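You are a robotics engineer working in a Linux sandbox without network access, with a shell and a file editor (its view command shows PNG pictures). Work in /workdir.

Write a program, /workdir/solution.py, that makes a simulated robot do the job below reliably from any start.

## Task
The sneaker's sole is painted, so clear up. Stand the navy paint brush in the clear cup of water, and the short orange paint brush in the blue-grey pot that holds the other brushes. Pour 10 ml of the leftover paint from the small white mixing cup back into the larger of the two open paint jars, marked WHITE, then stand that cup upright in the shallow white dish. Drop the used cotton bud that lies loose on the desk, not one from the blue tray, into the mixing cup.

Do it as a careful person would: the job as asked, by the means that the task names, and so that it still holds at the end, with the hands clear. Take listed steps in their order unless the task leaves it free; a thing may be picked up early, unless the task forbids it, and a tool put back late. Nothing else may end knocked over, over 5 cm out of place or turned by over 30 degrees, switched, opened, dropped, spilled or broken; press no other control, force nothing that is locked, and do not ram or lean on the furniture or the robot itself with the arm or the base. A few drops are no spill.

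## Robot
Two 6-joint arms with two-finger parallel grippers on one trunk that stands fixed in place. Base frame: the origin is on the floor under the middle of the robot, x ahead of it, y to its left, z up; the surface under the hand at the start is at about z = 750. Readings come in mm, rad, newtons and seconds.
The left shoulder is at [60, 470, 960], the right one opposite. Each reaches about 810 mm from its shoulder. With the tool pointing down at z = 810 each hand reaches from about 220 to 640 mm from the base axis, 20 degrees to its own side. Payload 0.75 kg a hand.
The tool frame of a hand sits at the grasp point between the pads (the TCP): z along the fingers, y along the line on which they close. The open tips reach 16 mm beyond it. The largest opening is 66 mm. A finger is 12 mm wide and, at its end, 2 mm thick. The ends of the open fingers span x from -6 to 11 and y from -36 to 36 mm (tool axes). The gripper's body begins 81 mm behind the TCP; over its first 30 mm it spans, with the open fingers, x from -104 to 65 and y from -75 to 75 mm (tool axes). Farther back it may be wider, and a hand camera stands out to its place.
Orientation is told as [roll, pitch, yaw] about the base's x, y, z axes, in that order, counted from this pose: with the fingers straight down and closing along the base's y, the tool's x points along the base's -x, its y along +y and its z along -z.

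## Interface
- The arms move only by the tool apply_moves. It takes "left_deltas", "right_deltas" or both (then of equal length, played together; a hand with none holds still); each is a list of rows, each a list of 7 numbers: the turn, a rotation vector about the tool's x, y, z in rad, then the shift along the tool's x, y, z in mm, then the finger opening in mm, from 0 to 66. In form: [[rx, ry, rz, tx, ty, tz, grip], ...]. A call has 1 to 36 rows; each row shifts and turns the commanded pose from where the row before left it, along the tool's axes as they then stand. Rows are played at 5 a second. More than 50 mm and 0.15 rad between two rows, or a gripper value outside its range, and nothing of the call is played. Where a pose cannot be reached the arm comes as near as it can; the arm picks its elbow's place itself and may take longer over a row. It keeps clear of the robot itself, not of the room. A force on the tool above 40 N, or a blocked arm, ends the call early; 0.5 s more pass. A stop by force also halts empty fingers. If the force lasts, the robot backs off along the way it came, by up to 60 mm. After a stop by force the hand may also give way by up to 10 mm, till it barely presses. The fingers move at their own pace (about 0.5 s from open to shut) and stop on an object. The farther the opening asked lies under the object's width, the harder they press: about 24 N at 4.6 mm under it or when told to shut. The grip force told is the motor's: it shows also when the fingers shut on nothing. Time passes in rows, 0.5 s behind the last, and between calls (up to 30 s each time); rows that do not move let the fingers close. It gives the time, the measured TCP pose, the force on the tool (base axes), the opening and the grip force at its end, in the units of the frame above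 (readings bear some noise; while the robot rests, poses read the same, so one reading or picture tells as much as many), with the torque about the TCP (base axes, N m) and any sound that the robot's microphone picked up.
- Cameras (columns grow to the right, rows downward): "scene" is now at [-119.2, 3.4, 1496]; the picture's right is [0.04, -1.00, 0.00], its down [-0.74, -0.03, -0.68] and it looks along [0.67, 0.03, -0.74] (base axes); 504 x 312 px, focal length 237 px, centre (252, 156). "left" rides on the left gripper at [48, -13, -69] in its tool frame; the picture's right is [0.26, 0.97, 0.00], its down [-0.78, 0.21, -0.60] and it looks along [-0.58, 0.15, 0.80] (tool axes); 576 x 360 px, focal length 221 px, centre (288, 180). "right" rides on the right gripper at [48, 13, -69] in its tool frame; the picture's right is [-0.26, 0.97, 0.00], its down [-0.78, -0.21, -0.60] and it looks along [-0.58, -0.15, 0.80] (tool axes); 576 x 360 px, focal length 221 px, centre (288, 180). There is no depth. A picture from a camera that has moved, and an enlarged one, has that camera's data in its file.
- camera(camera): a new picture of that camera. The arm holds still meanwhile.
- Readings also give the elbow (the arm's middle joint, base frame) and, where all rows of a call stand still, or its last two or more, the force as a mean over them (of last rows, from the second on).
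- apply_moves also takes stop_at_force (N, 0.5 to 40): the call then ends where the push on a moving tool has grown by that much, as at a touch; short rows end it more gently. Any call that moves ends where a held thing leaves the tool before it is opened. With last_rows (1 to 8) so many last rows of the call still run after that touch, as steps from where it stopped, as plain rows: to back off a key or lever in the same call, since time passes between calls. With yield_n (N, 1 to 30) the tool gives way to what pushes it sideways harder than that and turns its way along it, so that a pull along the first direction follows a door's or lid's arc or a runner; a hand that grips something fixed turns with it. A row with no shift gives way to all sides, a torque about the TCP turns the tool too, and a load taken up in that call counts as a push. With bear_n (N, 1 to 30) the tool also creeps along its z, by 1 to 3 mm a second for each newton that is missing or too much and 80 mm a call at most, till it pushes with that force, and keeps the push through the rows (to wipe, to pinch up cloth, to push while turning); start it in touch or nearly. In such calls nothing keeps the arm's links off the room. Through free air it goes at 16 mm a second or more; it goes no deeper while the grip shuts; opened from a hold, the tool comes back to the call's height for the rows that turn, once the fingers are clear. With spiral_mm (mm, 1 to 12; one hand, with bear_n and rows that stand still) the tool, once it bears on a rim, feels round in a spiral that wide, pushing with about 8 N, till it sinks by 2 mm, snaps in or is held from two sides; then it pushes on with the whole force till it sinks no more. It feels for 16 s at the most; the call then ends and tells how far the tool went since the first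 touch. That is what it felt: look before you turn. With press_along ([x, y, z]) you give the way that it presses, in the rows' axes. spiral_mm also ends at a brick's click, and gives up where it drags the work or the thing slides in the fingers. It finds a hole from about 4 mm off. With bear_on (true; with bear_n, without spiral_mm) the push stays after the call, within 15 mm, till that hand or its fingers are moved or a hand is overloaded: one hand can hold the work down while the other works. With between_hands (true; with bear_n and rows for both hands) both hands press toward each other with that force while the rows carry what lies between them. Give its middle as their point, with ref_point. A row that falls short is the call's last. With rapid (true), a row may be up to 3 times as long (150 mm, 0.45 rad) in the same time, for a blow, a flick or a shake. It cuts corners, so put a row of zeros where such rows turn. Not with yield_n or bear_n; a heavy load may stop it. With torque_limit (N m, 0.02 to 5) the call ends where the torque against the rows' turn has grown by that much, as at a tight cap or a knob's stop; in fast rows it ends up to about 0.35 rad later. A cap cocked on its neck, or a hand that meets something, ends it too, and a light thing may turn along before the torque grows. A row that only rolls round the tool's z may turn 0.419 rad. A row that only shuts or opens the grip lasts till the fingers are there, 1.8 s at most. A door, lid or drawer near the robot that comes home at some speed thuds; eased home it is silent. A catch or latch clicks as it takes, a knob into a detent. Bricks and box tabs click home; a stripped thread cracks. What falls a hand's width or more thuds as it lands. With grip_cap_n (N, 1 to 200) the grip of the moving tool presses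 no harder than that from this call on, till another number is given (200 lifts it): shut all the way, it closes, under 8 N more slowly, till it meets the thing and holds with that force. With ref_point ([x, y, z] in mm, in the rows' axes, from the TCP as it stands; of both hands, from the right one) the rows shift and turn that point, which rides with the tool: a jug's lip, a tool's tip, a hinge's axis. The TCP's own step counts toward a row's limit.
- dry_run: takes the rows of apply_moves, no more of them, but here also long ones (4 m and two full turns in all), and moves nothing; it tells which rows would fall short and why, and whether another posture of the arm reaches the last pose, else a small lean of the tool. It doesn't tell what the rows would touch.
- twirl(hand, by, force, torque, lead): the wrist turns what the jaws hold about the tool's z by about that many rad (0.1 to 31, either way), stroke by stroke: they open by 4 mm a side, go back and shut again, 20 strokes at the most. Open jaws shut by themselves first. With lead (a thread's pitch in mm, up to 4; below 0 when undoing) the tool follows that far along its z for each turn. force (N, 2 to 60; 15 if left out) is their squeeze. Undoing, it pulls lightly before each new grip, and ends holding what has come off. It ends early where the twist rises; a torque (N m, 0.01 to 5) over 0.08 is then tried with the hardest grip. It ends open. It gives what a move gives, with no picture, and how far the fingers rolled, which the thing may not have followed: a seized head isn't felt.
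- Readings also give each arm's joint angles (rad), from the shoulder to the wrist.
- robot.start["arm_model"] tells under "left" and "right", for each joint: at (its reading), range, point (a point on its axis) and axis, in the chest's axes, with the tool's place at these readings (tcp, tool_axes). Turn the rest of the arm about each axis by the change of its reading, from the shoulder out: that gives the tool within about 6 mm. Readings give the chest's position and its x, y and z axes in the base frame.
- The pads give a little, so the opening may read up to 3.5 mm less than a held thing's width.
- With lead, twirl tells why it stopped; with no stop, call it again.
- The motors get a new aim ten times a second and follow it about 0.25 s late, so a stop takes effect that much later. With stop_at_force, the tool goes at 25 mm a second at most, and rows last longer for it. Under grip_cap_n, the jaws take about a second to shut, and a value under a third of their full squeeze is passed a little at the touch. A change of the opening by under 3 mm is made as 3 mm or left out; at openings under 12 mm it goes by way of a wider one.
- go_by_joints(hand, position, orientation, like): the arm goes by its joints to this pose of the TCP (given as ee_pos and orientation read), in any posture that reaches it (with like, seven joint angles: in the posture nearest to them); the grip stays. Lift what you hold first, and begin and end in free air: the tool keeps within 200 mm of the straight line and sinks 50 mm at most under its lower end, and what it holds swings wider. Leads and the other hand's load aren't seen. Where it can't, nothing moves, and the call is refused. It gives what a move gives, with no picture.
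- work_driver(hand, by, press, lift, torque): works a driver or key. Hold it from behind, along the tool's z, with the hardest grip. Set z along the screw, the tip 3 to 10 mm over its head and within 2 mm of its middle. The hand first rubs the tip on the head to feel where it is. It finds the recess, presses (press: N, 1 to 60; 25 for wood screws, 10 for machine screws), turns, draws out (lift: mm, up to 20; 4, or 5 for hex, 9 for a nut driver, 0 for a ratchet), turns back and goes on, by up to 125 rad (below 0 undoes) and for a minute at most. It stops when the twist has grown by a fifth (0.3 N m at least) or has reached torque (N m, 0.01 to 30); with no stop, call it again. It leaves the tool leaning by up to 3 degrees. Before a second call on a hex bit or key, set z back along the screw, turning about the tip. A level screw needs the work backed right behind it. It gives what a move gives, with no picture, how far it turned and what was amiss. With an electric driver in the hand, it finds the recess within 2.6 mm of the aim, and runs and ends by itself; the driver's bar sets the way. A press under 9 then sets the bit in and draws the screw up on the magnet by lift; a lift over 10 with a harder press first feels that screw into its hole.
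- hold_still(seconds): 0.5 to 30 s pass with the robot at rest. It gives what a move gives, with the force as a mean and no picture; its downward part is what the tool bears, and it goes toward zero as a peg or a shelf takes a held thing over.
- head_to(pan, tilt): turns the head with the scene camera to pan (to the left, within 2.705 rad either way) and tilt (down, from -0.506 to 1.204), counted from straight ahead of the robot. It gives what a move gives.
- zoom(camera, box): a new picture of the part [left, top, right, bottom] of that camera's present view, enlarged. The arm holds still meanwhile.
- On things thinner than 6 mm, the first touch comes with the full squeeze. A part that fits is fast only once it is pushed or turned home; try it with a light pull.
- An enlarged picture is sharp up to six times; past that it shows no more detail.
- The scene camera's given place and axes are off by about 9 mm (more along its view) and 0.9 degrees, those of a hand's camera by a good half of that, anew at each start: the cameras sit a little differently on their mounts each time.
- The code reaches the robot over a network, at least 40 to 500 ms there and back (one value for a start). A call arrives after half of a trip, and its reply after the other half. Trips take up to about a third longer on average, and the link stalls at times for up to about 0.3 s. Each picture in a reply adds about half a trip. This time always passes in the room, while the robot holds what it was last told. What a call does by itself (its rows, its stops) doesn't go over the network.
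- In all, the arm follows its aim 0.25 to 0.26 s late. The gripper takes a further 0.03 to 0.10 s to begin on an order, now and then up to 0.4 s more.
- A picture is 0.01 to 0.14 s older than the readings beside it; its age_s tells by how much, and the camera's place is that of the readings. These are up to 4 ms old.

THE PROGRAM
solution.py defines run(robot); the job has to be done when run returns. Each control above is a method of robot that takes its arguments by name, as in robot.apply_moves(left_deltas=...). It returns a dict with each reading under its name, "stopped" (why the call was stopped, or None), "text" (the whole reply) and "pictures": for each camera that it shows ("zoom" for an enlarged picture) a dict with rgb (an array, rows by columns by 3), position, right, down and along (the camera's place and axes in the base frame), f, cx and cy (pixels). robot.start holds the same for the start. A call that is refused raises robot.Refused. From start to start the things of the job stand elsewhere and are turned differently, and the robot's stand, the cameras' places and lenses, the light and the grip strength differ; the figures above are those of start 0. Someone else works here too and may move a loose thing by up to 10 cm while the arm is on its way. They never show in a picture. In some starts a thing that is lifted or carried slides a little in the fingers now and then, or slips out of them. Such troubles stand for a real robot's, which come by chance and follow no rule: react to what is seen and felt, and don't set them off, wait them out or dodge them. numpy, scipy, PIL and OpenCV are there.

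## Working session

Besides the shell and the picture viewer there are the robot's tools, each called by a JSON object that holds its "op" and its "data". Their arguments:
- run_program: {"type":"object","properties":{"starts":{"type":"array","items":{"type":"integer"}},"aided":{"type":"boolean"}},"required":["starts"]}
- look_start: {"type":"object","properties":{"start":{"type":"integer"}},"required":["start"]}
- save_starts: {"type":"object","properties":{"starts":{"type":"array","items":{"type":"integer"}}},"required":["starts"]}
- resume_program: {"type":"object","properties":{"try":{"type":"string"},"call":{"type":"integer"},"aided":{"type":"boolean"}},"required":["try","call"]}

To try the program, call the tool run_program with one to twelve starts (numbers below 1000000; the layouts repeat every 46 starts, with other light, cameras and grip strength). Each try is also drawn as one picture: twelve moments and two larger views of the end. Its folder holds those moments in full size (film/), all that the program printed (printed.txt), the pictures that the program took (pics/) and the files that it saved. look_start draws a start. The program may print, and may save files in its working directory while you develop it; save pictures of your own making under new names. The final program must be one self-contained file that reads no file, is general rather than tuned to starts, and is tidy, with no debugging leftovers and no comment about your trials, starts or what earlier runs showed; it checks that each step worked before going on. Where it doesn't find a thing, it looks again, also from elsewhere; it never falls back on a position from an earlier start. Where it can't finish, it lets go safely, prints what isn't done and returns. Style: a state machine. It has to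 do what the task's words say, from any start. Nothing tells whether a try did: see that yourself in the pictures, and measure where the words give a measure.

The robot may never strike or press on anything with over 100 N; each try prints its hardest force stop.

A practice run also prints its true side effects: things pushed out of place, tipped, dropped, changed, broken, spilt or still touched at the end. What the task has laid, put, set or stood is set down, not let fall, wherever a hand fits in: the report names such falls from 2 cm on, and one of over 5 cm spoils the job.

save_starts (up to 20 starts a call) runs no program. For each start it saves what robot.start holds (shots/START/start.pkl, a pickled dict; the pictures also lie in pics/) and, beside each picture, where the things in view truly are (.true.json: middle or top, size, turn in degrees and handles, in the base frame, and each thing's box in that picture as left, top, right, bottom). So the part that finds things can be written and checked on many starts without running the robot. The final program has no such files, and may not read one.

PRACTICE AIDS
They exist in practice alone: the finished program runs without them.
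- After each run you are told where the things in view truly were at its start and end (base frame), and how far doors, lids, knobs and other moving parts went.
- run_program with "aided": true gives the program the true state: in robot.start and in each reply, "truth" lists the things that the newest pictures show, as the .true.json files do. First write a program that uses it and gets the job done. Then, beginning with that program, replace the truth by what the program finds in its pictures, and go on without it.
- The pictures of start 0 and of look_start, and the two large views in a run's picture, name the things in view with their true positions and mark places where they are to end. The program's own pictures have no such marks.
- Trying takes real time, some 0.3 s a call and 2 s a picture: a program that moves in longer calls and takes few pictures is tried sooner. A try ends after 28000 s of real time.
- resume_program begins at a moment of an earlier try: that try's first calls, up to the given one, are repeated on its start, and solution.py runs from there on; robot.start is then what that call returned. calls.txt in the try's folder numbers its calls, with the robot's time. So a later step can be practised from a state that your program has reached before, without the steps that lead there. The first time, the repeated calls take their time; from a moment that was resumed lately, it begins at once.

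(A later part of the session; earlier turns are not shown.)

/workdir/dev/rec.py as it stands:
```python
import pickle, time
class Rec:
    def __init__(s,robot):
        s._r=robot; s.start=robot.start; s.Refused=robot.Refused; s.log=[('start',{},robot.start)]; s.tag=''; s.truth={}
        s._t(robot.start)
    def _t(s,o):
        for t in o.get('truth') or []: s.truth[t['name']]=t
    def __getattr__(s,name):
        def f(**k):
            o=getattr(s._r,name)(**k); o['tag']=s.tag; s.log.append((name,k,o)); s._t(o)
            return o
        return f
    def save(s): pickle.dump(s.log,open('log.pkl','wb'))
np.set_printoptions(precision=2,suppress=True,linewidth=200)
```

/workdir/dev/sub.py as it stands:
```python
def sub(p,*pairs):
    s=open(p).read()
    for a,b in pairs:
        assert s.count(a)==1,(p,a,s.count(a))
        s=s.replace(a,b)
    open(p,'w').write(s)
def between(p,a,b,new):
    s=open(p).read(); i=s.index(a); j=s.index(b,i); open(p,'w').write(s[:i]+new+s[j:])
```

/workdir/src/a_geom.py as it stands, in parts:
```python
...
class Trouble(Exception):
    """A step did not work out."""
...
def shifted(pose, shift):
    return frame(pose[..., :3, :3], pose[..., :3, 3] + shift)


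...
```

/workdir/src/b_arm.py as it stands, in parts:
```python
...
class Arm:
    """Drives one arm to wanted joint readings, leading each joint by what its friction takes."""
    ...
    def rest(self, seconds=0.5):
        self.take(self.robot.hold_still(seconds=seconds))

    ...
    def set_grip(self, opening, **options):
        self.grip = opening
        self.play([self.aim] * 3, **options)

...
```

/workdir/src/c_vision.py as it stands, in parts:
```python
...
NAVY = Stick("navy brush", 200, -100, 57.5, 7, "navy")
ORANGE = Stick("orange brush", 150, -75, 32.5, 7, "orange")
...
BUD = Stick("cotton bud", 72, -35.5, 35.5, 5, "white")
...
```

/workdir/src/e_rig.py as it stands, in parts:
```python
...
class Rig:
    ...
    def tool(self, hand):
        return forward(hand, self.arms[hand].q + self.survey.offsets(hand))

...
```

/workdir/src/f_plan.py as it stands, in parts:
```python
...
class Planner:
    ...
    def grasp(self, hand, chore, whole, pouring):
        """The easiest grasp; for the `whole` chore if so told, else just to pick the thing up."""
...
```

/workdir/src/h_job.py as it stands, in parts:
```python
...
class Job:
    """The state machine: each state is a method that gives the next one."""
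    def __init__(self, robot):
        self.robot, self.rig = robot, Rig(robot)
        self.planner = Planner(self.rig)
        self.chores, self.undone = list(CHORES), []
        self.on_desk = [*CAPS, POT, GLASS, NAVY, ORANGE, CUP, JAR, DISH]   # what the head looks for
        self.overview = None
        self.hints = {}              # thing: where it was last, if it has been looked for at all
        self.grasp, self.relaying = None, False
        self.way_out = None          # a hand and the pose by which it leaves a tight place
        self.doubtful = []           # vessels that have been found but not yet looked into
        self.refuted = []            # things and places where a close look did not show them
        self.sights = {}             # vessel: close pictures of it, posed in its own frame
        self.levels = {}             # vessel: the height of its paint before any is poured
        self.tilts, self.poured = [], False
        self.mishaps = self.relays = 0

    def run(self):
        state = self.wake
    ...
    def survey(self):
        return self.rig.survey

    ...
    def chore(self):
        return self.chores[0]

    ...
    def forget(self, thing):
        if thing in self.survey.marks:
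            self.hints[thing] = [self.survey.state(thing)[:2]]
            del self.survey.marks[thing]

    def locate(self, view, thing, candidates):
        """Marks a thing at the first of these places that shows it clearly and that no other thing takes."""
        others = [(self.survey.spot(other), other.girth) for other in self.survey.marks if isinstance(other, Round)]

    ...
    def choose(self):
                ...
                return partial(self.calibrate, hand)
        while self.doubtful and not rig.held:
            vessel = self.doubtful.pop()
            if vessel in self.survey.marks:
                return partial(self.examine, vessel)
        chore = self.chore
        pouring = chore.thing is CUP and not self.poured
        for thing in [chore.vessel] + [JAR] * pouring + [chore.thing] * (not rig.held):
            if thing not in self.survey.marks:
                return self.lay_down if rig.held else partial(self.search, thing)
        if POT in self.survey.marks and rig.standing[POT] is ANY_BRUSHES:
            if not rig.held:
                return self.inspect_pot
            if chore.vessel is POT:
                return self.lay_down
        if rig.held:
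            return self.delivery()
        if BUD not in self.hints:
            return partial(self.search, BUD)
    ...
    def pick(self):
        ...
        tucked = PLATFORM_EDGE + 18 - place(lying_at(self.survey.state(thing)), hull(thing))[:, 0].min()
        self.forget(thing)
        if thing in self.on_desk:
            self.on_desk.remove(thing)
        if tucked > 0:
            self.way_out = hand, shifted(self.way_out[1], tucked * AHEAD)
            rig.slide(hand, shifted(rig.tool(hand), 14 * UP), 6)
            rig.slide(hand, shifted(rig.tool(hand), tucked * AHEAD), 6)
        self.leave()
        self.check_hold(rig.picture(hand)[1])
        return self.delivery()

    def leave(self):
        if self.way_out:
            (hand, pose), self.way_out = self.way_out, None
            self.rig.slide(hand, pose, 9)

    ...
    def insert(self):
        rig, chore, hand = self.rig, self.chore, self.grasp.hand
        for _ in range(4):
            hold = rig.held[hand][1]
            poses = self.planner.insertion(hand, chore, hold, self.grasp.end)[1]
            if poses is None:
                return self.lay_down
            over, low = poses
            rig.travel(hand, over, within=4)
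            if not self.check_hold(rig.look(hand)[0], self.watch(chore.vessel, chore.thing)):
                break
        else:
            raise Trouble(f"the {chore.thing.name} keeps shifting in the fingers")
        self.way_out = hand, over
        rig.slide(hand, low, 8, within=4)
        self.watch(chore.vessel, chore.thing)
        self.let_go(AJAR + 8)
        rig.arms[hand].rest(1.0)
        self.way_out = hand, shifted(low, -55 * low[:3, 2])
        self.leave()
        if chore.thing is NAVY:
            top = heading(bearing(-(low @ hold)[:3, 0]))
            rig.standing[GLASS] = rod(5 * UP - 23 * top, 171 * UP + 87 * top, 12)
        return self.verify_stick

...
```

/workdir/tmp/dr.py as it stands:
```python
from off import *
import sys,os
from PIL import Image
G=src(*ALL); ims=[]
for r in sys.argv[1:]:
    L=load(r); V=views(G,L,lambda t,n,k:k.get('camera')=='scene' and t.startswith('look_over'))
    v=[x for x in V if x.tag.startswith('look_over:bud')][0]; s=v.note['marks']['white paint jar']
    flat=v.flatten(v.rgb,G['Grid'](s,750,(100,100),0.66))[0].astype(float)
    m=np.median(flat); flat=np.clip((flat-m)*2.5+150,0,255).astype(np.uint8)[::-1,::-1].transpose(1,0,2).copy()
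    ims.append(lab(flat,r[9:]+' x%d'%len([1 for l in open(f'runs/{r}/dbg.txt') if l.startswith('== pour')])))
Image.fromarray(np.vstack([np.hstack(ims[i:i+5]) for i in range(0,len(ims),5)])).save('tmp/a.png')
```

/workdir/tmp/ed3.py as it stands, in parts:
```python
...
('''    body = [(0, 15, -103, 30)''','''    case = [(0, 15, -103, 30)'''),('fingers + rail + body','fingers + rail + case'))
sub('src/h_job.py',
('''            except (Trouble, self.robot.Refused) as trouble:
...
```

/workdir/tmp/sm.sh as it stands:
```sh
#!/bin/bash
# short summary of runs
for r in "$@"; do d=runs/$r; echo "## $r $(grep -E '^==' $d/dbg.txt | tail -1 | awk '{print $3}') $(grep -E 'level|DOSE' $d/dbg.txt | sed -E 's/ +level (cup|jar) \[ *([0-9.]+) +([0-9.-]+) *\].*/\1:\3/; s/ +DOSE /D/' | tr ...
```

{"op": "run_program", "data": {"starts": [52,53,54,55,56,57], "aided": true}}

```text
start 52: the program ran to its end; ended at 583 s after 364 calls; force stops 0; side effects: none; picture: runs/025_start52/film.png
truly, at the start (base frame, mm): navy paint brush middle [297.0, -205.0, 753.0], turned 112.0 degrees; rinsing cup middle [496.0, -62.0, 793.0], turned 4.0 degrees; short orange paint brush middle [286.0, -47.0, 753.0], turned -161.0 degrees; brush pot middle [505.0, -275.0, 800.0], turned 180.0 degrees; mixing cup middle [426.0, 59.0, 773.0], turned 99.0 degrees; white paint jar middle [353.0, 127.0, 771.0], turned 134.0 degrees; white paint dish middle [237.0, 323.0, 764.0], turned 81.0 degrees; cotton bud middle [523.0, 53.0, 752.0], turned -77.0 degrees; red paint brush middle [485.0, -282.0, 838.0], turned 179.0 degrees; yellow paint brush middle [484.0, -269.0, 837.0], turned -178.0 degrees; wax dauber middle [492.0, -192.0, 785.0], turned 180.0 degrees; yellow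 jar cap middle [484.0, 296.0, 789.0], turned -90.0 degrees; yellow paint jar middle [484.0, 296.0, 771.0], turned -90.0 degrees; folded cleaning cloth middle [555.0, 160.0, 753.0], its own corners [[617.0, 230.0, 751.0], [610.0, 230.0, 753.0], [611.0, 226.0, 754.0], [615.0, 223.0, 756.0]], 27% lying open; black jar cap middle [486.0, 372.0, 789.0], turned -90.0 degrees; red jar cap middle [547.0, 316.0, 789.0], turned -90.0 degrees
truly, at the end (base frame, mm): navy paint brush middle [467.0, -76.0, 844.0], turned 25.0 degrees; rinsing cup middle [496.0, -62.0, 793.0], turned 4.0 degrees; short orange paint brush middle [521.0, -277.0, 821.0], turned 49.0 degrees; brush pot middle [505.0, -275.0, 800.0], turned 180.0 degrees; mixing cup middle [240.0, 324.0, 780.0], turned -44.0 degrees; white paint jar middle [353.0, 127.0, 771.0], turned 134.0 degrees; white paint dish middle [237.0, 323.0, 764.0], turned 81.0 degrees; cotton bud middle [225.0, 337.0, 799.0], turned -45.0 degrees; black jar cap middle [486.0, 372.0, 789.0], turned -90.0 degrees; black paint jar middle [486.0, 372.0, 771.0], turned -90.0 degrees; yellow jar cap middle [484.0, 296.0, 789.0], turned -90.0 degrees; sponge middle [520.0, 580.0, 766.0]; yellow paint jar middle [484.0, 296.0, 771.0], turned -90.0 degrees; small spray bottle middle [530.0, 720.0, 862.0], turned -150.0 degrees; red jar cap middle [547.0, 316.0, 789.0], turned -90.0 degrees; kitchen scale tare button middle [504.0, -655.0, 769.0], slid to -0.0 (shut 0.0, open 2.0)
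truly, parts that move: middle desk drawer slides from 0 (shut) to 220 (open) mm: 0 at the start, 0 to 0 on the way, 0 at the end; right desk drawer slides from 0 (shut) to 220 (open) mm: 0 at the start, 0 to 0 on the way, 0 at the end; small spray bottle trigger turns from 0 (shut) to 20 (open) degrees: -0 at the start, -0 to -0 on the way, -0 at the end; left desk drawer slides from 0 (shut) to 220 (open) mm: 0 at the start, 0 to 0 on the way, 0 at the end; kitchen scale tare button slides from 0 (shut) to 2 (open) mm: -0 at the start, -0 to -0 on the way, -0 at the end
by its level the jar has got 9.4 ml

start 53: the program ran to its end; ended at 546 s after 377 calls; force stops 0; side effects: none; picture: runs/025_start53/film.png
truly, at the start (base frame, mm): navy paint brush middle [269.0, -318.0, 753.0], turned -39.0 degrees; rinsing cup middle [452.0, -55.0, 793.0], turned 169.0 degrees; short orange paint brush middle [233.0, -121.0, 753.0], turned 94.0 degrees; brush pot middle [455.0, -275.0, 800.0], turned 180.0 degrees; mixing cup middle [356.0, -63.0, 773.0], turned -168.0 degrees; white paint jar middle [268.0, 81.0, 771.0], turned 139.0 degrees; white paint dish middle [341.0, 289.0, 764.0], turned 126.0 degrees; cotton bud middle [408.0, 58.0, 752.0], turned 131.0 degrees; red paint brush middle [435.0, -282.0, 838.0], turned 179.0 degrees; yellow paint brush middle [434.0, -269.0, 837.0], turned -178.0 degrees; yellow jar cap middle [434.0, 296.0, 789.0], turned -90.0 degrees; folded cleaning cloth middle [505.0, 160.0, 753.0], its own corners [[567.0, 230.0, 751.0], [560.0, 230.0, 753.0], [561.0, 226.0, 754.0], [565.0, 223.0, 756.0]], 27% lying open; yellow paint jar middle [434.0, 296.0, 771.0], turned -90.0 degrees; red jar cap middle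 [497.0, 316.0, 789.0], turned -90.0 degrees; wax dauber middle [442.0, -192.0, 785.0], turned 180.0 degrees; red paint jar middle [497.0, 316.0, 771.0], turned -90.0 degrees
truly, at the end (base frame, mm): navy paint brush middle [483.0, -62.0, 842.0], turned 165.0 degrees; rinsing cup middle [452.0, -55.0, 793.0], turned 169.0 degrees; brush pot middle [455.0, -275.0, 800.0], turned 180.0 degrees; mixing cup middle [330.0, 342.0, 780.0], turned 130.0 degrees; white paint jar middle [268.0, 81.0, 771.0], turned 139.0 degrees; white paint dish middle [334.0, 343.0, 764.0], turned 124.0 degrees; cotton bud middle [321.0, 354.0, 795.0], turned 121.0 degrees; black jar cap middle [436.0, 372.0, 789.0], turned -90.0 degrees; black paint jar middle [436.0, 372.0, 771.0], turned -90.0 degrees; yellow jar cap middle [434.0, 296.0, 789.0], turned -90.0 degrees; sponge middle [470.0, 580.0, 766.0]; yellow paint jar middle [434.0, 296.0, 771.0], turned -90.0 degrees; red jar cap middle [497.0, 316.0, 789.0], turned -90.0 degrees; small spray bottle middle [480.0, 720.0, 862.0], turned -150.0 degrees; red paint jar middle [497.0, 316.0, 771.0], turned -90.0 degrees; green jar cap middle [560.0, 328.0, 789.0], turned -90.0 degrees
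truly, parts that move: kitchen scale tare button slides from 0 (shut) to 2 (open) mm: -0 at the start, -0 to -0 on the way, -0 at the end
trouble: the right arm was stopped: stopped in row 3 (right hand): the held thing left the tool; the commanded pose is now the measured one
by its level the jar has got 10.4 ml

start 54: the program ran to its end; ended at 529 s after 367 calls; force stops 0; side effects: none; picture: runs/025_start54/film.png
truly, at the start (base frame, mm): navy paint brush middle [278.0, -353.0, 753.0], turned -140.0 degrees; rinsing cup middle [456.0, -113.0, 793.0], turned 125.0 degrees; short orange paint brush middle [231.0, -196.0, 753.0], turned 109.0 degrees; brush pot middle [505.0, -325.0, 800.0], turned 180.0 degrees; mixing cup middle [242.0, -55.0, 773.0], turned 101.0 degrees; white paint jar middle [352.0, 152.0, 771.0], turned 30.0 degrees; white paint dish middle [295.0, 342.0, 764.0], turned 121.0 degrees; cotton bud middle [548.0, -5.0, 752.0], turned -158.0 degrees; red paint brush middle [484.0, -332.0, 838.0], turned 179.0 degrees; yellow paint brush middle [484.0, -319.0, 837.0], turned -178.0 degrees; wax dauber middle [492.0, -242.0, 785.0], turned 180.0 degrees; open wax tin middle [590.0, -295.0, 760.0], turned 180.0 degrees; yellow jar cap middle [484.0, 246.0, 789.0], turned -90.0 degrees; folded cleaning cloth middle [555.0, 110.0, 753.0], its own corners [[617.0, 180.0, 751.0], [610.0, 180.0, 753.0], [611.0, 176.0, 754.0], [615.0, 173.0, 756.0]], 27% lying open; yellow paint jar middle [484.0, 246.0, 771.0], turned -90.0 degrees; brown sneaker middle [629.0, -435.0, 801.0], turned -176.0 degrees
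truly, at the end (base frame, mm): navy paint brush middle [479.0, -134.0, 842.0], turned 137.0 degrees; rinsing cup middle [456.0, -113.0, 793.0], turned 125.0 degrees; short orange paint brush middle [521.0, -327.0, 822.0], turned 46.0 degrees; brush pot middle [505.0, -325.0, 800.0], turned 180.0 degrees; mixing cup middle [293.0, 344.0, 780.0], turned 131.0 degrees; white paint jar middle [352.0, 152.0, 771.0], turned 30.0 degrees; white paint dish middle [295.0, 342.0, 764.0], turned 121.0 degrees; cotton bud middle [280.0, 353.0, 796.0], turned 153.0 degrees; black jar cap middle [486.0, 322.0, 789.0], turned -90.0 degrees; sponge middle [520.0, 530.0, 766.0]; small spray bottle middle [530.0, 670.0, 862.0], turned -150.0 degrees; black paint jar middle [486.0, 322.0, 771.0], turned -90.0 degrees; yellow jar cap middle [484.0, 246.0, 789.0], turned -90.0 degrees; wax dauber middle [492.0, -242.0, 785.0], turned 180.0 degrees; yellow paint jar middle [484.0, 246.0, 771.0], turned -90.0 degrees; red jar cap middle [547.0, 266.0, 789.0], turned -90.0 degrees
truly, parts that move: left desk drawer slides from 0 (shut) to 220 (open) mm: 0 at the start, 0 to 0 on the way, 0 at the end; right desk drawer slides from 0 (shut) to 220 (open) mm: 0 at the start, 0 to 0 on the way, 0 at the end; middle desk drawer slides from 0 (shut) to 220 (open) mm: 0 at the start, 0 to 0 on the way, 0 at the end; small spray bottle trigger turns from 0 (shut) to 20 (open) degrees: -0 at the start, -0 to -0 on the way, -0 at the end
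by its level the jar has got 9.9 ml

start 55: the program ran to its end; ended at 602 s after 350 calls; force stops 0; side effects: none; picture: runs/025_start55/film.png
truly, at the start (base frame, mm): navy paint brush middle [282.0, -379.0, 753.0], turned 40.0 degrees; rinsing cup middle [446.0, -163.0, 793.0], turned 180.0 degrees; short orange paint brush middle [242.0, -5.0, 753.0], turned 0.0 degrees; brush pot middle [455.0, -325.0, 800.0], turned 180.0 degrees; mixing cup middle [250.0, -107.0, 773.0], turned 168.0 degrees; white paint jar middle [401.0, 167.0, 771.0], turned 108.0 degrees; white paint dish middle [241.0, 124.0, 764.0], turned 115.0 degrees; cotton bud middle [459.0, -72.0, 752.0], turned 145.0 degrees; red paint brush middle [434.0, -332.0, 838.0], turned 179.0 degrees; yellow paint brush middle [434.0, -319.0, 837.0], turned -178.0 degrees; yellow jar cap middle [434.0, 246.0, 789.0], turned -90.0 degrees; folded cleaning cloth middle [505.0, 110.0, 753.0], its own corners [[567.0, 180.0, 751.0], [560.0, 180.0, 753.0], [561.0, 176.0, 754.0], [565.0, 173.0, 756.0]], 27% lying open; yellow paint jar middle [434.0, 246.0, 771.0], turned -90.0 degrees; wax dauber middle [442.0, -242.0, 785.0], turned 180.0 degrees; brown sneaker middle [579.0, -435.0, 801.0], turned -176.0 degrees; red jar cap middle [497.0, 266.0, 789.0], turned -90.0 degrees
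truly, at the end (base frame, mm): navy paint brush middle [413.0, -162.0, 844.0], turned -2.0 degrees; rinsing cup middle [446.0, -163.0, 793.0], turned 180.0 degrees; short orange paint brush middle [469.0, -333.0, 821.0], turned 25.0 degrees; brush pot middle [455.0, -325.0, 800.0], turned 180.0 degrees; mixing cup middle [241.0, 125.0, 780.0], turned 153.0 degrees; white paint jar middle [401.0, 167.0, 771.0], turned 108.0 degrees; white paint dish middle [241.0, 124.0, 764.0], turned 115.0 degrees; cotton bud middle [239.0, 144.0, 799.0], turned 88.0 degrees; black jar cap middle [436.0, 322.0, 789.0], turned -90.0 degrees; sponge middle [470.0, 530.0, 766.0]; small spray bottle middle [480.0, 670.0, 862.0], turned -150.0 degrees; black paint jar middle [436.0, 322.0, 771.0], turned -90.0 degrees; yellow jar cap middle [434.0, 246.0, 789.0], turned -90.0 degrees; red jar cap middle [497.0, 266.0, 789.0], turned -90.0 degrees; yellow paint jar middle [434.0, 246.0, 771.0], turned -90.0 degrees; wax dauber middle [442.0, -242.0, 785.0], turned 180.0 degrees
truly, parts that move: small spray bottle trigger turns from 0 (shut) to 20 (open) degrees: -0 at the start, -0 to -0 on the way, -0 at the end
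trouble: the navy brush does not show where it was
by its level the jar has got 9.9 ml

start 56: the program ran to its end; ended at 476 s after 312 calls; force stops 0; side effects: none; picture: runs/025_start56/film.png
truly, at the start (base frame, mm): navy paint brush middle [295.0, -434.0, 753.0], turned 87.0 degrees; rinsing cup middle [432.0, -173.0, 793.0], turned 81.0 degrees; short orange paint brush middle [308.0, -222.0, 753.0], turned -36.0 degrees; brush pot middle [455.0, -325.0, 800.0], turned 180.0 degrees; mixing cup middle [388.0, -78.0, 773.0], turned 93.0 degrees; white paint jar middle [360.0, 68.0, 771.0], turned 18.0 degrees; white paint dish middle [269.0, 165.0, 764.0], turned -112.0 degrees; cotton bud middle [519.0, -16.0, 752.0], turned 57.0 degrees; red paint brush middle [434.0, -332.0, 838.0], turned 179.0 degrees; yellow paint brush middle [434.0, -319.0, 837.0], turned -178.0 degrees; folded cleaning cloth middle [505.0, 110.0, 753.0], its own corners [[567.0, 180.0, 751.0], [560.0, 180.0, 753.0], [561.0, 176.0, 754.0], [565.0, 173.0, 756.0]], 27% lying open; yellow jar cap middle [434.0, 246.0, 789.0], turned -90.0 degrees; wax dauber middle [442.0, -242.0, 785.0], turned 180.0 degrees; yellow paint jar middle [434.0, 246.0, 771.0], turned -90.0 degrees; red jar cap middle [497.0, 266.0, 789.0], turned -90.0 degrees; black jar cap middle [436.0, 322.0, 789.0], turned -90.0 degrees
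truly, at the end (base frame, mm): navy paint brush middle [462.0, -180.0, 842.0], turned 171.0 degrees; rinsing cup middle [432.0, -173.0, 793.0], turned 81.0 degrees; brush pot middle [455.0, -325.0, 800.0], turned 180.0 degrees; mixing cup middle [269.0, 168.0, 780.0], turned 33.0 degrees; white paint jar middle [360.0, 68.0, 771.0], turned 18.0 degrees; white paint dish middle [269.0, 165.0, 764.0], turned -112.0 degrees; cotton bud middle [276.0, 186.0, 800.0], turned -118.0 degrees; red paint brush middle [434.0, -332.0, 837.0], turned 179.0 degrees; yellow paint brush middle [434.0, -319.0, 837.0], turned -178.0 degrees; black jar cap middle [436.0, 322.0, 789.0], turned -90.0 degrees; sponge middle [470.0, 530.0, 766.0]; small spray bottle middle [480.0, 670.0, 862.0], turned -150.0 degrees; black paint jar middle [436.0, 322.0, 771.0], turned -90.0 degrees; yellow jar cap middle [434.0, 246.0, 789.0], turned -90.0 degrees; red jar cap middle [497.0, 266.0, 789.0], turned -90.0 degrees; wax dauber middle [442.0, -242.0, 785.0], turned 180.0 degrees
truly, parts that move: small spray bottle trigger turns from 0 (shut) to 20 (open) degrees: -0 at the start, -0 to -0 on the way, -0 at the end
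by its level the jar has got 9.9 ml

start 57: the program ran to its end; ended at 473 s after 300 calls; force stops 0; side effects: none; picture: runs/025_start57/film.png
truly, at the start (base frame, mm): navy paint brush middle [337.0, -198.0, 753.0], turned 132.0 degrees; rinsing cup middle [588.0, 75.0, 793.0], turned 81.0 degrees; short orange paint brush middle [290.0, -33.0, 753.0], turned 113.0 degrees; brush pot middle [555.0, -175.0, 800.0], turned 180.0 degrees; mixing cup middle [428.0, 30.0, 773.0], turned -37.0 degrees; white paint jar middle [483.0, 273.0, 771.0], turned 73.0 degrees; white paint dish middle [387.0, 239.0, 764.0], turned 47.0 degrees; cotton bud middle [590.0, 165.0, 752.0], turned 17.0 degrees; red paint brush middle [535.0, -182.0, 838.0], turned 179.0 degrees; yellow paint brush middle [534.0, -169.0, 837.0], turned -178.0 degrees; wax dauber middle [542.0, -92.0, 785.0], turned 180.0 degrees; open wax tin middle [640.0, -145.0, 760.0], turned 180.0 degrees; yellow jar cap middle [534.0, 396.0, 789.0], turned -90.0 degrees; middle desk drawer middle [359.0, 175.0, 633.0], slid to 0.0 (shut 0.0, open 220.0); folded cleaning cloth middle [605.0, 260.0, 753.0], its own corners [[667.0, 330.0, 751.0], [661.0, 330.0, 753.0], [661.0, 326.0, 754.0], [665.0, 323.0, 756.0]], 27% lying open; yellow paint jar middle [534.0, 396.0, 771.0], turned -90.0 degrees
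truly, at the end (base frame, mm): navy paint brush middle [599.0, 43.0, 844.0], turned 111.0 degrees; rinsing cup middle [588.0, 75.0, 793.0], turned 81.0 degrees; short orange paint brush middle [571.0, -170.0, 822.0], turned 72.0 degrees; brush pot middle [555.0, -175.0, 800.0], turned 180.0 degrees; mixing cup middle [387.0, 244.0, 780.0], turned -128.0 degrees; white paint jar middle [483.0, 273.0, 771.0], turned 73.0 degrees; white paint dish middle [387.0, 240.0, 764.0], turned 47.0 degrees; cotton bud middle [388.0, 235.0, 792.0], turned 103.0 degrees; black jar cap middle [536.0, 472.0, 789.0], turned -90.0 degrees; yellow jar cap middle [534.0, 396.0, 789.0], turned -90.0 degrees; black paint jar middle [536.0, 472.0, 771.0], turned -90.0 degrees; yellow paint jar middle [534.0, 396.0, 771.0], turned -90.0 degrees; kitchen scale tare button middle [554.0, -555.0, 769.0], slid to -0.0 (shut 0.0, open 2.0); red jar cap middle [597.0, 416.0, 789.0], turned -90.0 degrees; red paint jar middle [597.0, 416.0, 771.0], turned -90.0 degrees; right desk drawer middle [359.0, -385.0, 633.0], slid to 0.0 (shut 0.0, open 220.0)
truly, parts that move: middle desk drawer slides from 0 (shut) to 220 (open) mm: 0 at the start, 0 to 0 on the way, 0 at the end; right desk drawer slides from 0 (shut) to 220 (open) mm: 0 at the start, 0 to 0 on the way, 0 at the end; kitchen scale tare button slides from 0 (shut) to 2 (open) mm: -0 at the start, -0 to -0 on the way, -0 at the end
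by its level the jar has got 10.3 ml
```

```bash
cd /workdir && bash tmp/sm.sh 025_start{52,53,54,55,56,57}; grep -n "MOVED" runs/025_start53/dbg.txt; sed -n '/pick:/,$p' runs/025_start53/dbg.txt | cut -c1-170 | head -60; ./py tmp/dr.py 025_start{52,53,54,55,56}
```

```text
## 025_start52 t=577 cup:21.6 jar:28.8 jar:34.1 D6.1 jar:37.3 D9.4     tilts [73.27 79.77]
     grasp right relay tilt -10 bank 0 skew 0 -1
## 025_start53 t=541 cup:20.7 jar:29.0 jar:38.5 D10.4     tilts [76.06]
  pick:navy t=151 call 111   !! Trouble('the right arm was stopped: stopped in row 3 (right hand): the held thing left the tool; the commanded pose is now the measured one')
     grasp right relay tilt -29 bank -10 skew 15 -1
## 025_start54 t=524 cup:20.7 jar:28.5 jar:37.4 D9.9     tilts [76.06]
     grasp right relay tilt -30 bank 0 skew 15 -1
     grasp right relay tilt 30 bank 0 skew 10 1
## 025_start55 t=592 cup:20.1 jar:28.9 jar:37.9 D9.9     tilts [77.92]
  pick:navy t=172 call 109   !! Trouble('the navy brush does not show where it was')
     grasp right relay tilt -20 bank 0 skew 0 -1
## 025_start56 t=468 cup:20.7 jar:28.2 jar:37.0 D9.9     tilts [76.06]
## 025_start57 t=466 cup:20.9 jar:29.0 jar:38.4 D10.3     tilts [75.44]
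12:   MOVED 56 white paint dish [341.0, 289.0, 764.0] [334.0, 343.0, 764.0] t 72.6
51:   MOVED 164 navy paint brush [264.0, -322.0, 753.0] [269.0, -315.0, 754.0] t 229.7
59:   MOVED 179 navy paint brush [474.0, -59.0, 850.0] [483.0, -62.0, 842.0] t 253.3
80:   MOVED 240 short orange paint brush [289.0, -139.0, 753.0] [302.0, -136.0, 754.0] t 339.9
88:   MOVED 251 short orange paint brush [443.0, -294.0, 834.0] [434.0, -289.0, 828.0] t 359.6
135:   MOVED 364 cotton bud [322.0, 352.0, 810.0] [321.0, 354.0, 795.0] t 533.6
== pick:navy t=151 call 111
   look r 2mm *navy 1.00/0.8 +0 [ 1.5 -0. ]
   touch 3.3
   !! Trouble('the right arm was stopped: stopped in row 3 (right hand): the held thing left the tool; the commanded pose is now the measured one')
== recover:navy t=175 call 127
== look_over:navy t=177 call 128
   pot [-3 -4] water [-1 -4] navy [-2 -4] orange [-2 -3] cup [-1 -3] jar [ 0 -2] dish [ 0 -3]
== examine:navy t=181 call 136 white dish
   look l 0mm red 0.69/0.5 *dish 0.95/1.0 +2 [0.4 0.4]
   look l 1mm *dish 0.95/1.0 +0 [-0.   0.2]
   look l 1mm *dish 0.98/1.0 +0 [ 0.  -0.1]
   grasp right  tilt 10 bank 0 skew 15 1
== pick:navy t=199 call 148
   look r 1mm *navy 1.00/0.6 +0 [-0.5  0.2]
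   touch 1.0
   MOVED 164 navy paint brush [264.0, -322.0, 753.0] [269.0, -315.0, 754.0] t 229.7
   shut: width 4.7 force [ 2.6 -0.3 13.4] toe z 1.0
   hold1 0.86 [ 0.3 -0.2  0. ] [-0.  -0.2  3.7] width 4.7  ('true', [2.0, -4.0, -0.0])
== insert:navy t=236 call 169
   look r 0mm  +0 
   watch 0.99/0.8/0.0
   hold2 0.84 [ 0.  -0.5  0.2] [-0.  0.  3.] width 4.7  ('true', [-0.0, 5.0, -2.0])
   watch 0.00/0.0/0.0
   MOVED 179 navy paint brush [474.0, -59.0, 850.0] [483.0, -62.0, 842.0] t 253.3
== verify_stick:navy t=257 call 181
   look r 2mm *water 0.96/1.0 +0 [0.1 0.2]
   sticks 0.90[ 85. -22. 174.] 0.23[ 74. -45. 175.] 0.22[ 87.   3. 174.]
== look_over:orange t=263 call 185
   pot [-3 -4] water [-1 -3] orange [-2 -3] cup [-1 -2] jar [ 0 -2] dish [ 1 -2]
   grasp right relay tilt -29 bank -10 skew 15 -1
== pick:orange t=269 call 193
   look r 2mm *orange 0.99/1.0 +0 [0.2 0.1]
   touch -0.7
   touch -0.7
   shut: width 5.5 force [2.8 2.2 4.9] toe z 0.2
   hold1 0.73 [-0.  -0.   0.2] [ 2.  -0.   4.5] width 5.9  ('true', [5.0, 2.0, 2.0])
== lay_down:orange t=295 call 213
   look r 1mm  +1 
== look_over:orange t=312 call 220
   pot [-2 -3] water [-1 -3] cup [-1 -2] jar [ 0 -2] dish [ 1 -2] orange [ 1 -1]
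   grasp right  tilt 40 bank 0 skew 15 -1
== pick:orange t=318 call 228
   look r 0mm *orange 0.86/1.0 +0 [-0.3 -4.1]
   touch 1.2
   MOVED 240 short orange paint brush [289.0, -139.0, 753.0] [302.0, -136.0, 754.0] t 339.9
   shut: width 5.1 force [ 2.1 -1.   3.7] toe z 1.7
   hold1 0.00 [ 0. -0.  0.] [-0.  0.  0.] width 5.1  ('true', [-4.0, -0.0, 4.0])
== insert:orange t=344 call 244
   look r 3mm  +2 
   watch 0.95/1.0/0.0
   hold2 0.54 [ 0.8  0.5 -0. ] [-1.3 -0.2  0.2] width 5.1  ('true', [-2.0, 3.0, 1.0])
   watch 0.95/0.8/0.0
   MOVED 251 short orange paint brush [443.0, -294.0, 834.0] [434.0, -289.0, 828.0] t 359.6
== verify_stick:orange t=364 call 253
   look r 1mm *pot 0.93/1.0 +1 [0.3 0.2]
   sticks 0.30[-50.   5. 142.] 0.26[-19. -44. 142.] 0.24[-46.  10. 142.]
   look r 1mm *pot 0.91/1.0 +2 [-0.3  0.2]
   sticks 0.54[-48. -10. 140.] 0.25[-47. -20. 136.] 0.17[ 50.   8. 136.]
== look_over:cup t=373 call 261
   pot [-3 -3] water [-1 -3] cup [-1 -2] jar [ 0 -2] dish [ 1 -2]
```

View /workdir/tmp/a.png

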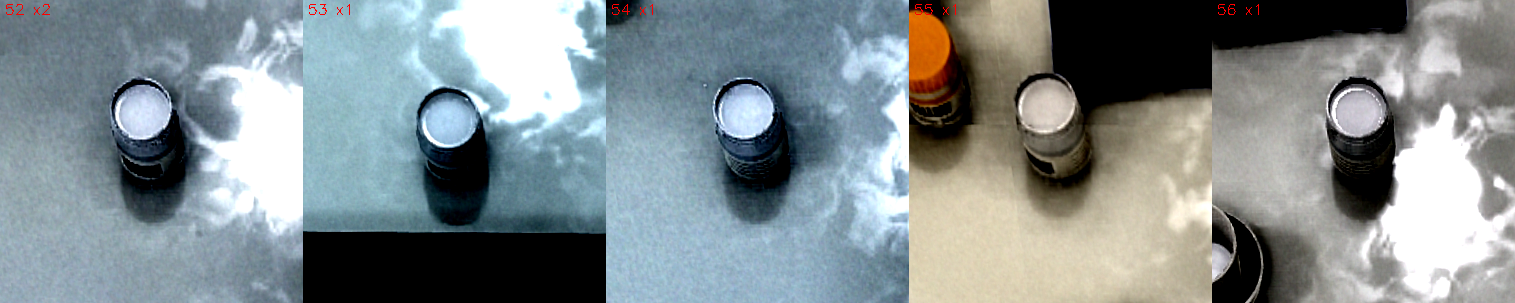

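```bash
cd /workdir && ./py - <<'E'
from sub import sub
sub('src/h_job.py',
('''        self.way_out = None          # a hand''','''        self.offered = False         # whether a brush has been on its way into its vessel
        self.way_out = None          # a hand'''),
('''            if thing not in self.survey.marks:
                return self.lay_down if rig.held else partial(self.search, thing)
''','''            if thing in self.survey.marks:
                continue
            if thing is chore.thing and self.offered:
                self.offered = False
                return self.verify_stick
            return self.lay_down if rig.held else partial(self.search, thing)
'''),
('''        rig, chore, hand = self.rig, self.chore, self.grasp.hand
        for _ in range(4):
''','''        rig, chore, hand = self.rig, self.chore, self.grasp.hand
        self.offered = chore.thing is not BUD
        for _ in range(4):
'''),
('''        self.mishaps = self.relays = 0
        return self.look_over
''','''        self.mishaps, self.relays, self.offered = 0, 0, False
        return self.look_over
'''),
('''        self.leave()
        for hand in list(rig.held):
''','''        for hand, arm in rig.arms.items():
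            if arm.grip == 0 and hand not in rig.held:
                arm.set_grip(self.grasp.opening)
        self.leave()
        for hand in list(rig.held):
'''))
E
cat > dev/j2.py <<'E'

TRIES=3
_watch=Job.watch; CNT=[0,0]
def watch(job,vessel,thing):
    v=_watch(job,vessel,thing); CNT[0]+=1
    if thing is NAVY and job.way_out and CNT[0]<5:
        job.rig.arms[job.grasp.hand].set_grip(30); job.rig.arms[job.grasp.hand].rest(1); job.way_out=job.grasp.hand,shifted(job.rig.tool(job.grasp.hand),-55*job.rig.tool(job.grasp.hand)[:3,2]); job.leave(); job.rig.arms[job.grasp.hand].set_grip(0); CNT[0]=9
        raise Trouble('forced slip')
    return v
Job.watch=watch
_sg=Arm.set_grip
def sg(arm,opening,**k):
    _sg(arm,opening,**k)
    if k.get('grip_cap_n')==200 and not CNT[1]: CNT[1]=1; raise Trouble('forced stop while closing')
Arm.set_grip=sg
_ins,_lay=Job.insert,Job.lay_down
def fail(f):
    def g(job):
        if job.chore.thing is ORANGE: raise Trouble('forced failure')
        return f(job)
    return g
Job.insert,Job.lay_down=fail(_ins),fail(_lay)
E
./mk dev/rec.py dev/j1.py dev/j2.py && python -c "import solution"; rm -f dbg.txt
```

```text
(no output)
```

{"op": "run_program", "data": {"starts": [56], "aided": true}}

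```text
start 56: the program ran to its end; ended at 314 s after 240 calls; force stops 0; side effects: none; picture: runs/026_start56/film.png
truly, at the start (base frame, mm): navy paint brush middle [295.0, -434.0, 753.0], turned 87.0 degrees; rinsing cup middle [432.0, -173.0, 793.0], turned 81.0 degrees; short orange paint brush middle [308.0, -222.0, 753.0], turned -36.0 degrees; brush pot middle [455.0, -325.0, 800.0], turned 180.0 degrees; mixing cup middle [388.0, -78.0, 773.0], turned 93.0 degrees; white paint jar middle [360.0, 68.0, 771.0], turned 18.0 degrees; white paint dish middle [269.0, 165.0, 764.0], turned -112.0 degrees; cotton bud middle [519.0, -16.0, 752.0], turned 57.0 degrees; red paint brush middle [434.0, -332.0, 838.0], turned 179.0 degrees; yellow paint brush middle [434.0, -319.0, 837.0], turned -178.0 degrees; folded cleaning cloth middle [505.0, 110.0, 753.0], its own corners [[567.0, 180.0, 751.0], [560.0, 180.0, 753.0], [561.0, 176.0, 754.0], [565.0, 173.0, 756.0]], 27% lying open; yellow jar cap middle [434.0, 246.0, 789.0], turned -90.0 degrees; wax dauber middle [442.0, -242.0, 785.0], turned 180.0 degrees; yellow paint jar middle [434.0, 246.0, 771.0], turned -90.0 degrees; red jar cap middle [497.0, 266.0, 789.0], turned -90.0 degrees; black jar cap middle [436.0, 322.0, 789.0], turned -90.0 degrees
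truly, at the end (base frame, mm): navy paint brush middle [462.0, -185.0, 843.0], turned 161.0 degrees; rinsing cup middle [432.0, -173.0, 793.0], turned 81.0 degrees; short orange paint brush middle [336.0, -470.0, 753.0], turned 178.0 degrees; brush pot middle [455.0, -325.0, 800.0], turned 180.0 degrees; mixing cup middle [388.0, -78.0, 773.0], turned 93.0 degrees; white paint jar middle [360.0, 68.0, 771.0], turned 18.0 degrees; white paint dish middle [269.0, 165.0, 764.0], turned -112.0 degrees; cotton bud middle [519.0, -16.0, 752.0], turned 57.0 degrees; red paint brush middle [434.0, -332.0, 838.0], turned 179.0 degrees; yellow paint brush middle [434.0, -319.0, 837.0], turned -178.0 degrees; black jar cap middle [436.0, 322.0, 789.0], turned -90.0 degrees; sponge middle [470.0, 530.0, 766.0]; small spray bottle middle [480.0, 670.0, 862.0], turned -150.0 degrees; black paint jar middle [436.0, 322.0, 771.0], turned -90.0 degrees; yellow jar cap middle [434.0, 246.0, 789.0], turned -90.0 degrees; red jar cap middle [497.0, 266.0, 789.0], turned -90.0 degrees
truly, parts that move: small spray bottle trigger turns from 0 (shut) to 20 (open) degrees: -0 at the start, -0 to -0 on the way, -0 at the end; kitchen scale tare button slides from 0 (shut) to 2 (open) mm: -0 at the start, -0 to -0 on the way, -0 at the end
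trouble: forced stop while closing
trouble: forced slip
trouble: the navy brush is not in the hand
trouble: forced failure
trouble: forced failure
trouble: forced failure
trouble: forced failure
trouble: forced failure
trouble: forced failure
not done: stand the navy brush in the cup of water
not done: stand the orange brush in the brush pot
not done: pour 10 ml of paint back and stand the mixing cup in the dish
not done: drop the cotton bud into the mixing cup
```

```bash
cd /workdir && sed -n '1,/^Job.watch=watch/p' dev/j2.py | sed 's/^TRIES=3//' > dev/j3.py && ./mk dev/rec.py dev/j1.py dev/j3.py && python -c "import solution"; rm -f dbg.txt
```

```text
(no output)
```

{"op": "run_program", "data": {"starts": [58], "aided": true}}

```text
start 58: the program ran to its end; ended at 586 s after 382 calls; force stops 0; side effects: none; picture: runs/027_start58/film.png
truly, at the start (base frame, mm): navy paint brush middle [342.0, -373.0, 753.0], turned 115.0 degrees; rinsing cup middle [480.0, -115.0, 793.0], turned 89.0 degrees; short orange paint brush middle [343.0, -69.0, 753.0], turned -120.0 degrees; brush pot middle [505.0, -325.0, 800.0], turned 180.0 degrees; mixing cup middle [238.0, -61.0, 773.0], turned -91.0 degrees; white paint jar middle [317.0, 63.0, 771.0], turned 133.0 degrees; white paint dish middle [238.0, 220.0, 764.0], turned -170.0 degrees; cotton bud middle [549.0, -91.0, 752.0], turned 112.0 degrees; red paint brush middle [485.0, -332.0, 838.0], turned 179.0 degrees; yellow paint brush middle [484.0, -319.0, 837.0], turned -178.0 degrees; wax dauber middle [492.0, -242.0, 785.0], turned -180.0 degrees; yellow jar cap middle [484.0, 246.0, 789.0], turned -90.0 degrees; folded cleaning cloth middle [555.0, 110.0, 753.0], its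 own corners [[617.0, 180.0, 751.0], [610.0, 181.0, 753.0], [611.0, 177.0, 754.0], [615.0, 173.0, 756.0]], 27% lying open; yellow paint jar middle [484.0, 246.0, 771.0], turned -90.0 degrees; red jar cap middle [547.0, 266.0, 789.0], turned -90.0 degrees; black jar cap middle [486.0, 322.0, 789.0], turned -90.0 degrees
truly, at the end (base frame, mm): navy paint brush middle [464.0, -143.0, 844.0], turned 73.0 degrees; rinsing cup middle [480.0, -115.0, 793.0], turned 89.0 degrees; short orange paint brush middle [521.0, -319.0, 822.0], turned 78.0 degrees; brush pot middle [505.0, -325.0, 800.0], turned 180.0 degrees; mixing cup middle [240.0, 218.0, 780.0], turned -93.0 degrees; white paint jar middle [317.0, 63.0, 771.0], turned 133.0 degrees; white paint dish middle [238.0, 220.0, 764.0], turned -170.0 degrees; cotton bud middle [253.0, 211.0, 796.0], turned 148.0 degrees; black jar cap middle [486.0, 322.0, 789.0], turned -90.0 degrees; sponge middle [520.0, 530.0, 766.0]; small spray bottle middle [530.0, 670.0, 862.0], turned -150.0 degrees; black paint jar middle [486.0, 322.0, 771.0], turned -90.0 degrees; yellow jar cap middle [484.0, 246.0, 789.0], turned -90.0 degrees; wax dauber middle [492.0, -242.0, 785.0], turned -180.0 degrees; yellow paint jar middle [484.0, 246.0, 771.0], turned -90.0 degrees; red jar cap middle [547.0, 266.0, 789.0], turned -90.0 degrees
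truly, parts that move: middle desk drawer slides from 0 (shut) to 220 (open) mm: 0 at the start, 0 to 0 on the way, 0 at the end; right desk drawer slides from 0 (shut) to 220 (open) mm: 0 at the start, 0 to 0 on the way, 0 at the end; small spray bottle trigger turns from 0 (shut) to 20 (open) degrees: -0 at the start, -0 to -0 on the way, -0 at the end
trouble: forced slip
trouble: the navy brush is not in the hand
trouble: the navy brush does not show where it was
trouble: the navy brush does not show where it was
trouble: the navy brush does not show where it was
trouble: the navy brush does not show where it was
trouble: the navy brush does not show where it was
trouble: the navy brush does not show where it was
by its level the jar has got 10.4 ml
not done: stand the navy brush in the cup of water
```

```bash
cd /workdir && sed -n '/insert:navy/,$p' runs/027_start58/dbg.txt | cut -c1-170 | head -32
```

```text
== insert:navy t=201 call 133
   look r 1mm  +6 
   watch 1.00/1.0/0.0
   hold2 0.81 [-0.2 -0.7 -0.2] [1.5 0.  0.6] width 4.9  ('true', [5.0, -2.0, -4.0])
   watch 0.99/1.0/2.9
   shut: width 1.1 force [-1.5  0.  -1.5] toe z 154.7
   !! Trouble('forced slip')
== recover:navy t=222 call 144
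   hold1 0.42 [ 0.2 31.   0.2] [1.5 0.  0.6] width 0.8  ('true', [-21.0, 2.0, 37.0])
   !! Trouble('the navy brush is not in the hand')
== recover:navy t=226 call 147
== look_over:navy t=226 call 147
   pot [1 5] water [2 4] orange [2 4] cup [2 3] jar [1 4] dish [1 3] navy [124 -49]
   grasp right relay tilt 30 bank 0 skew 15 1
== pick:navy t=231 call 155
   look r 0mm *navy 0.10/0.8 +0 [-0.  0.]
   !! Trouble('the navy brush does not show where it was')
== recover:navy t=244 call 161
== look_over:navy t=244 call 161
   pot [1 5] water [2 4] orange [2 4] cup [2 3] jar [1 4] dish [1 3] navy [124 -49]
   grasp right relay tilt 30 bank 0 skew 0 1
== pick:navy t=250 call 169
   look r 0mm *navy 0.12/0.8 +0 [0. 0.]
   !! Trouble('the navy brush does not show where it was')
== recover:navy t=259 call 172
== look_over:navy t=259 call 172
   pot [1 5] water [2 4] orange [2 4] cup [2 3] jar [1 4] dish [1 3] navy [124 -49]
   grasp right relay tilt 10 bank 10 skew 15 1
== pick:navy t=265 call 180
   MOVED 181 navy paint brush [486.0, -146.0, 843.0] [464.0, -143.0, 844.0] t 272.5
   look r 0mm *navy 0.07/1.0 +0 [ 0. -0.]
   !! Trouble('the navy brush does not show where it was')
```

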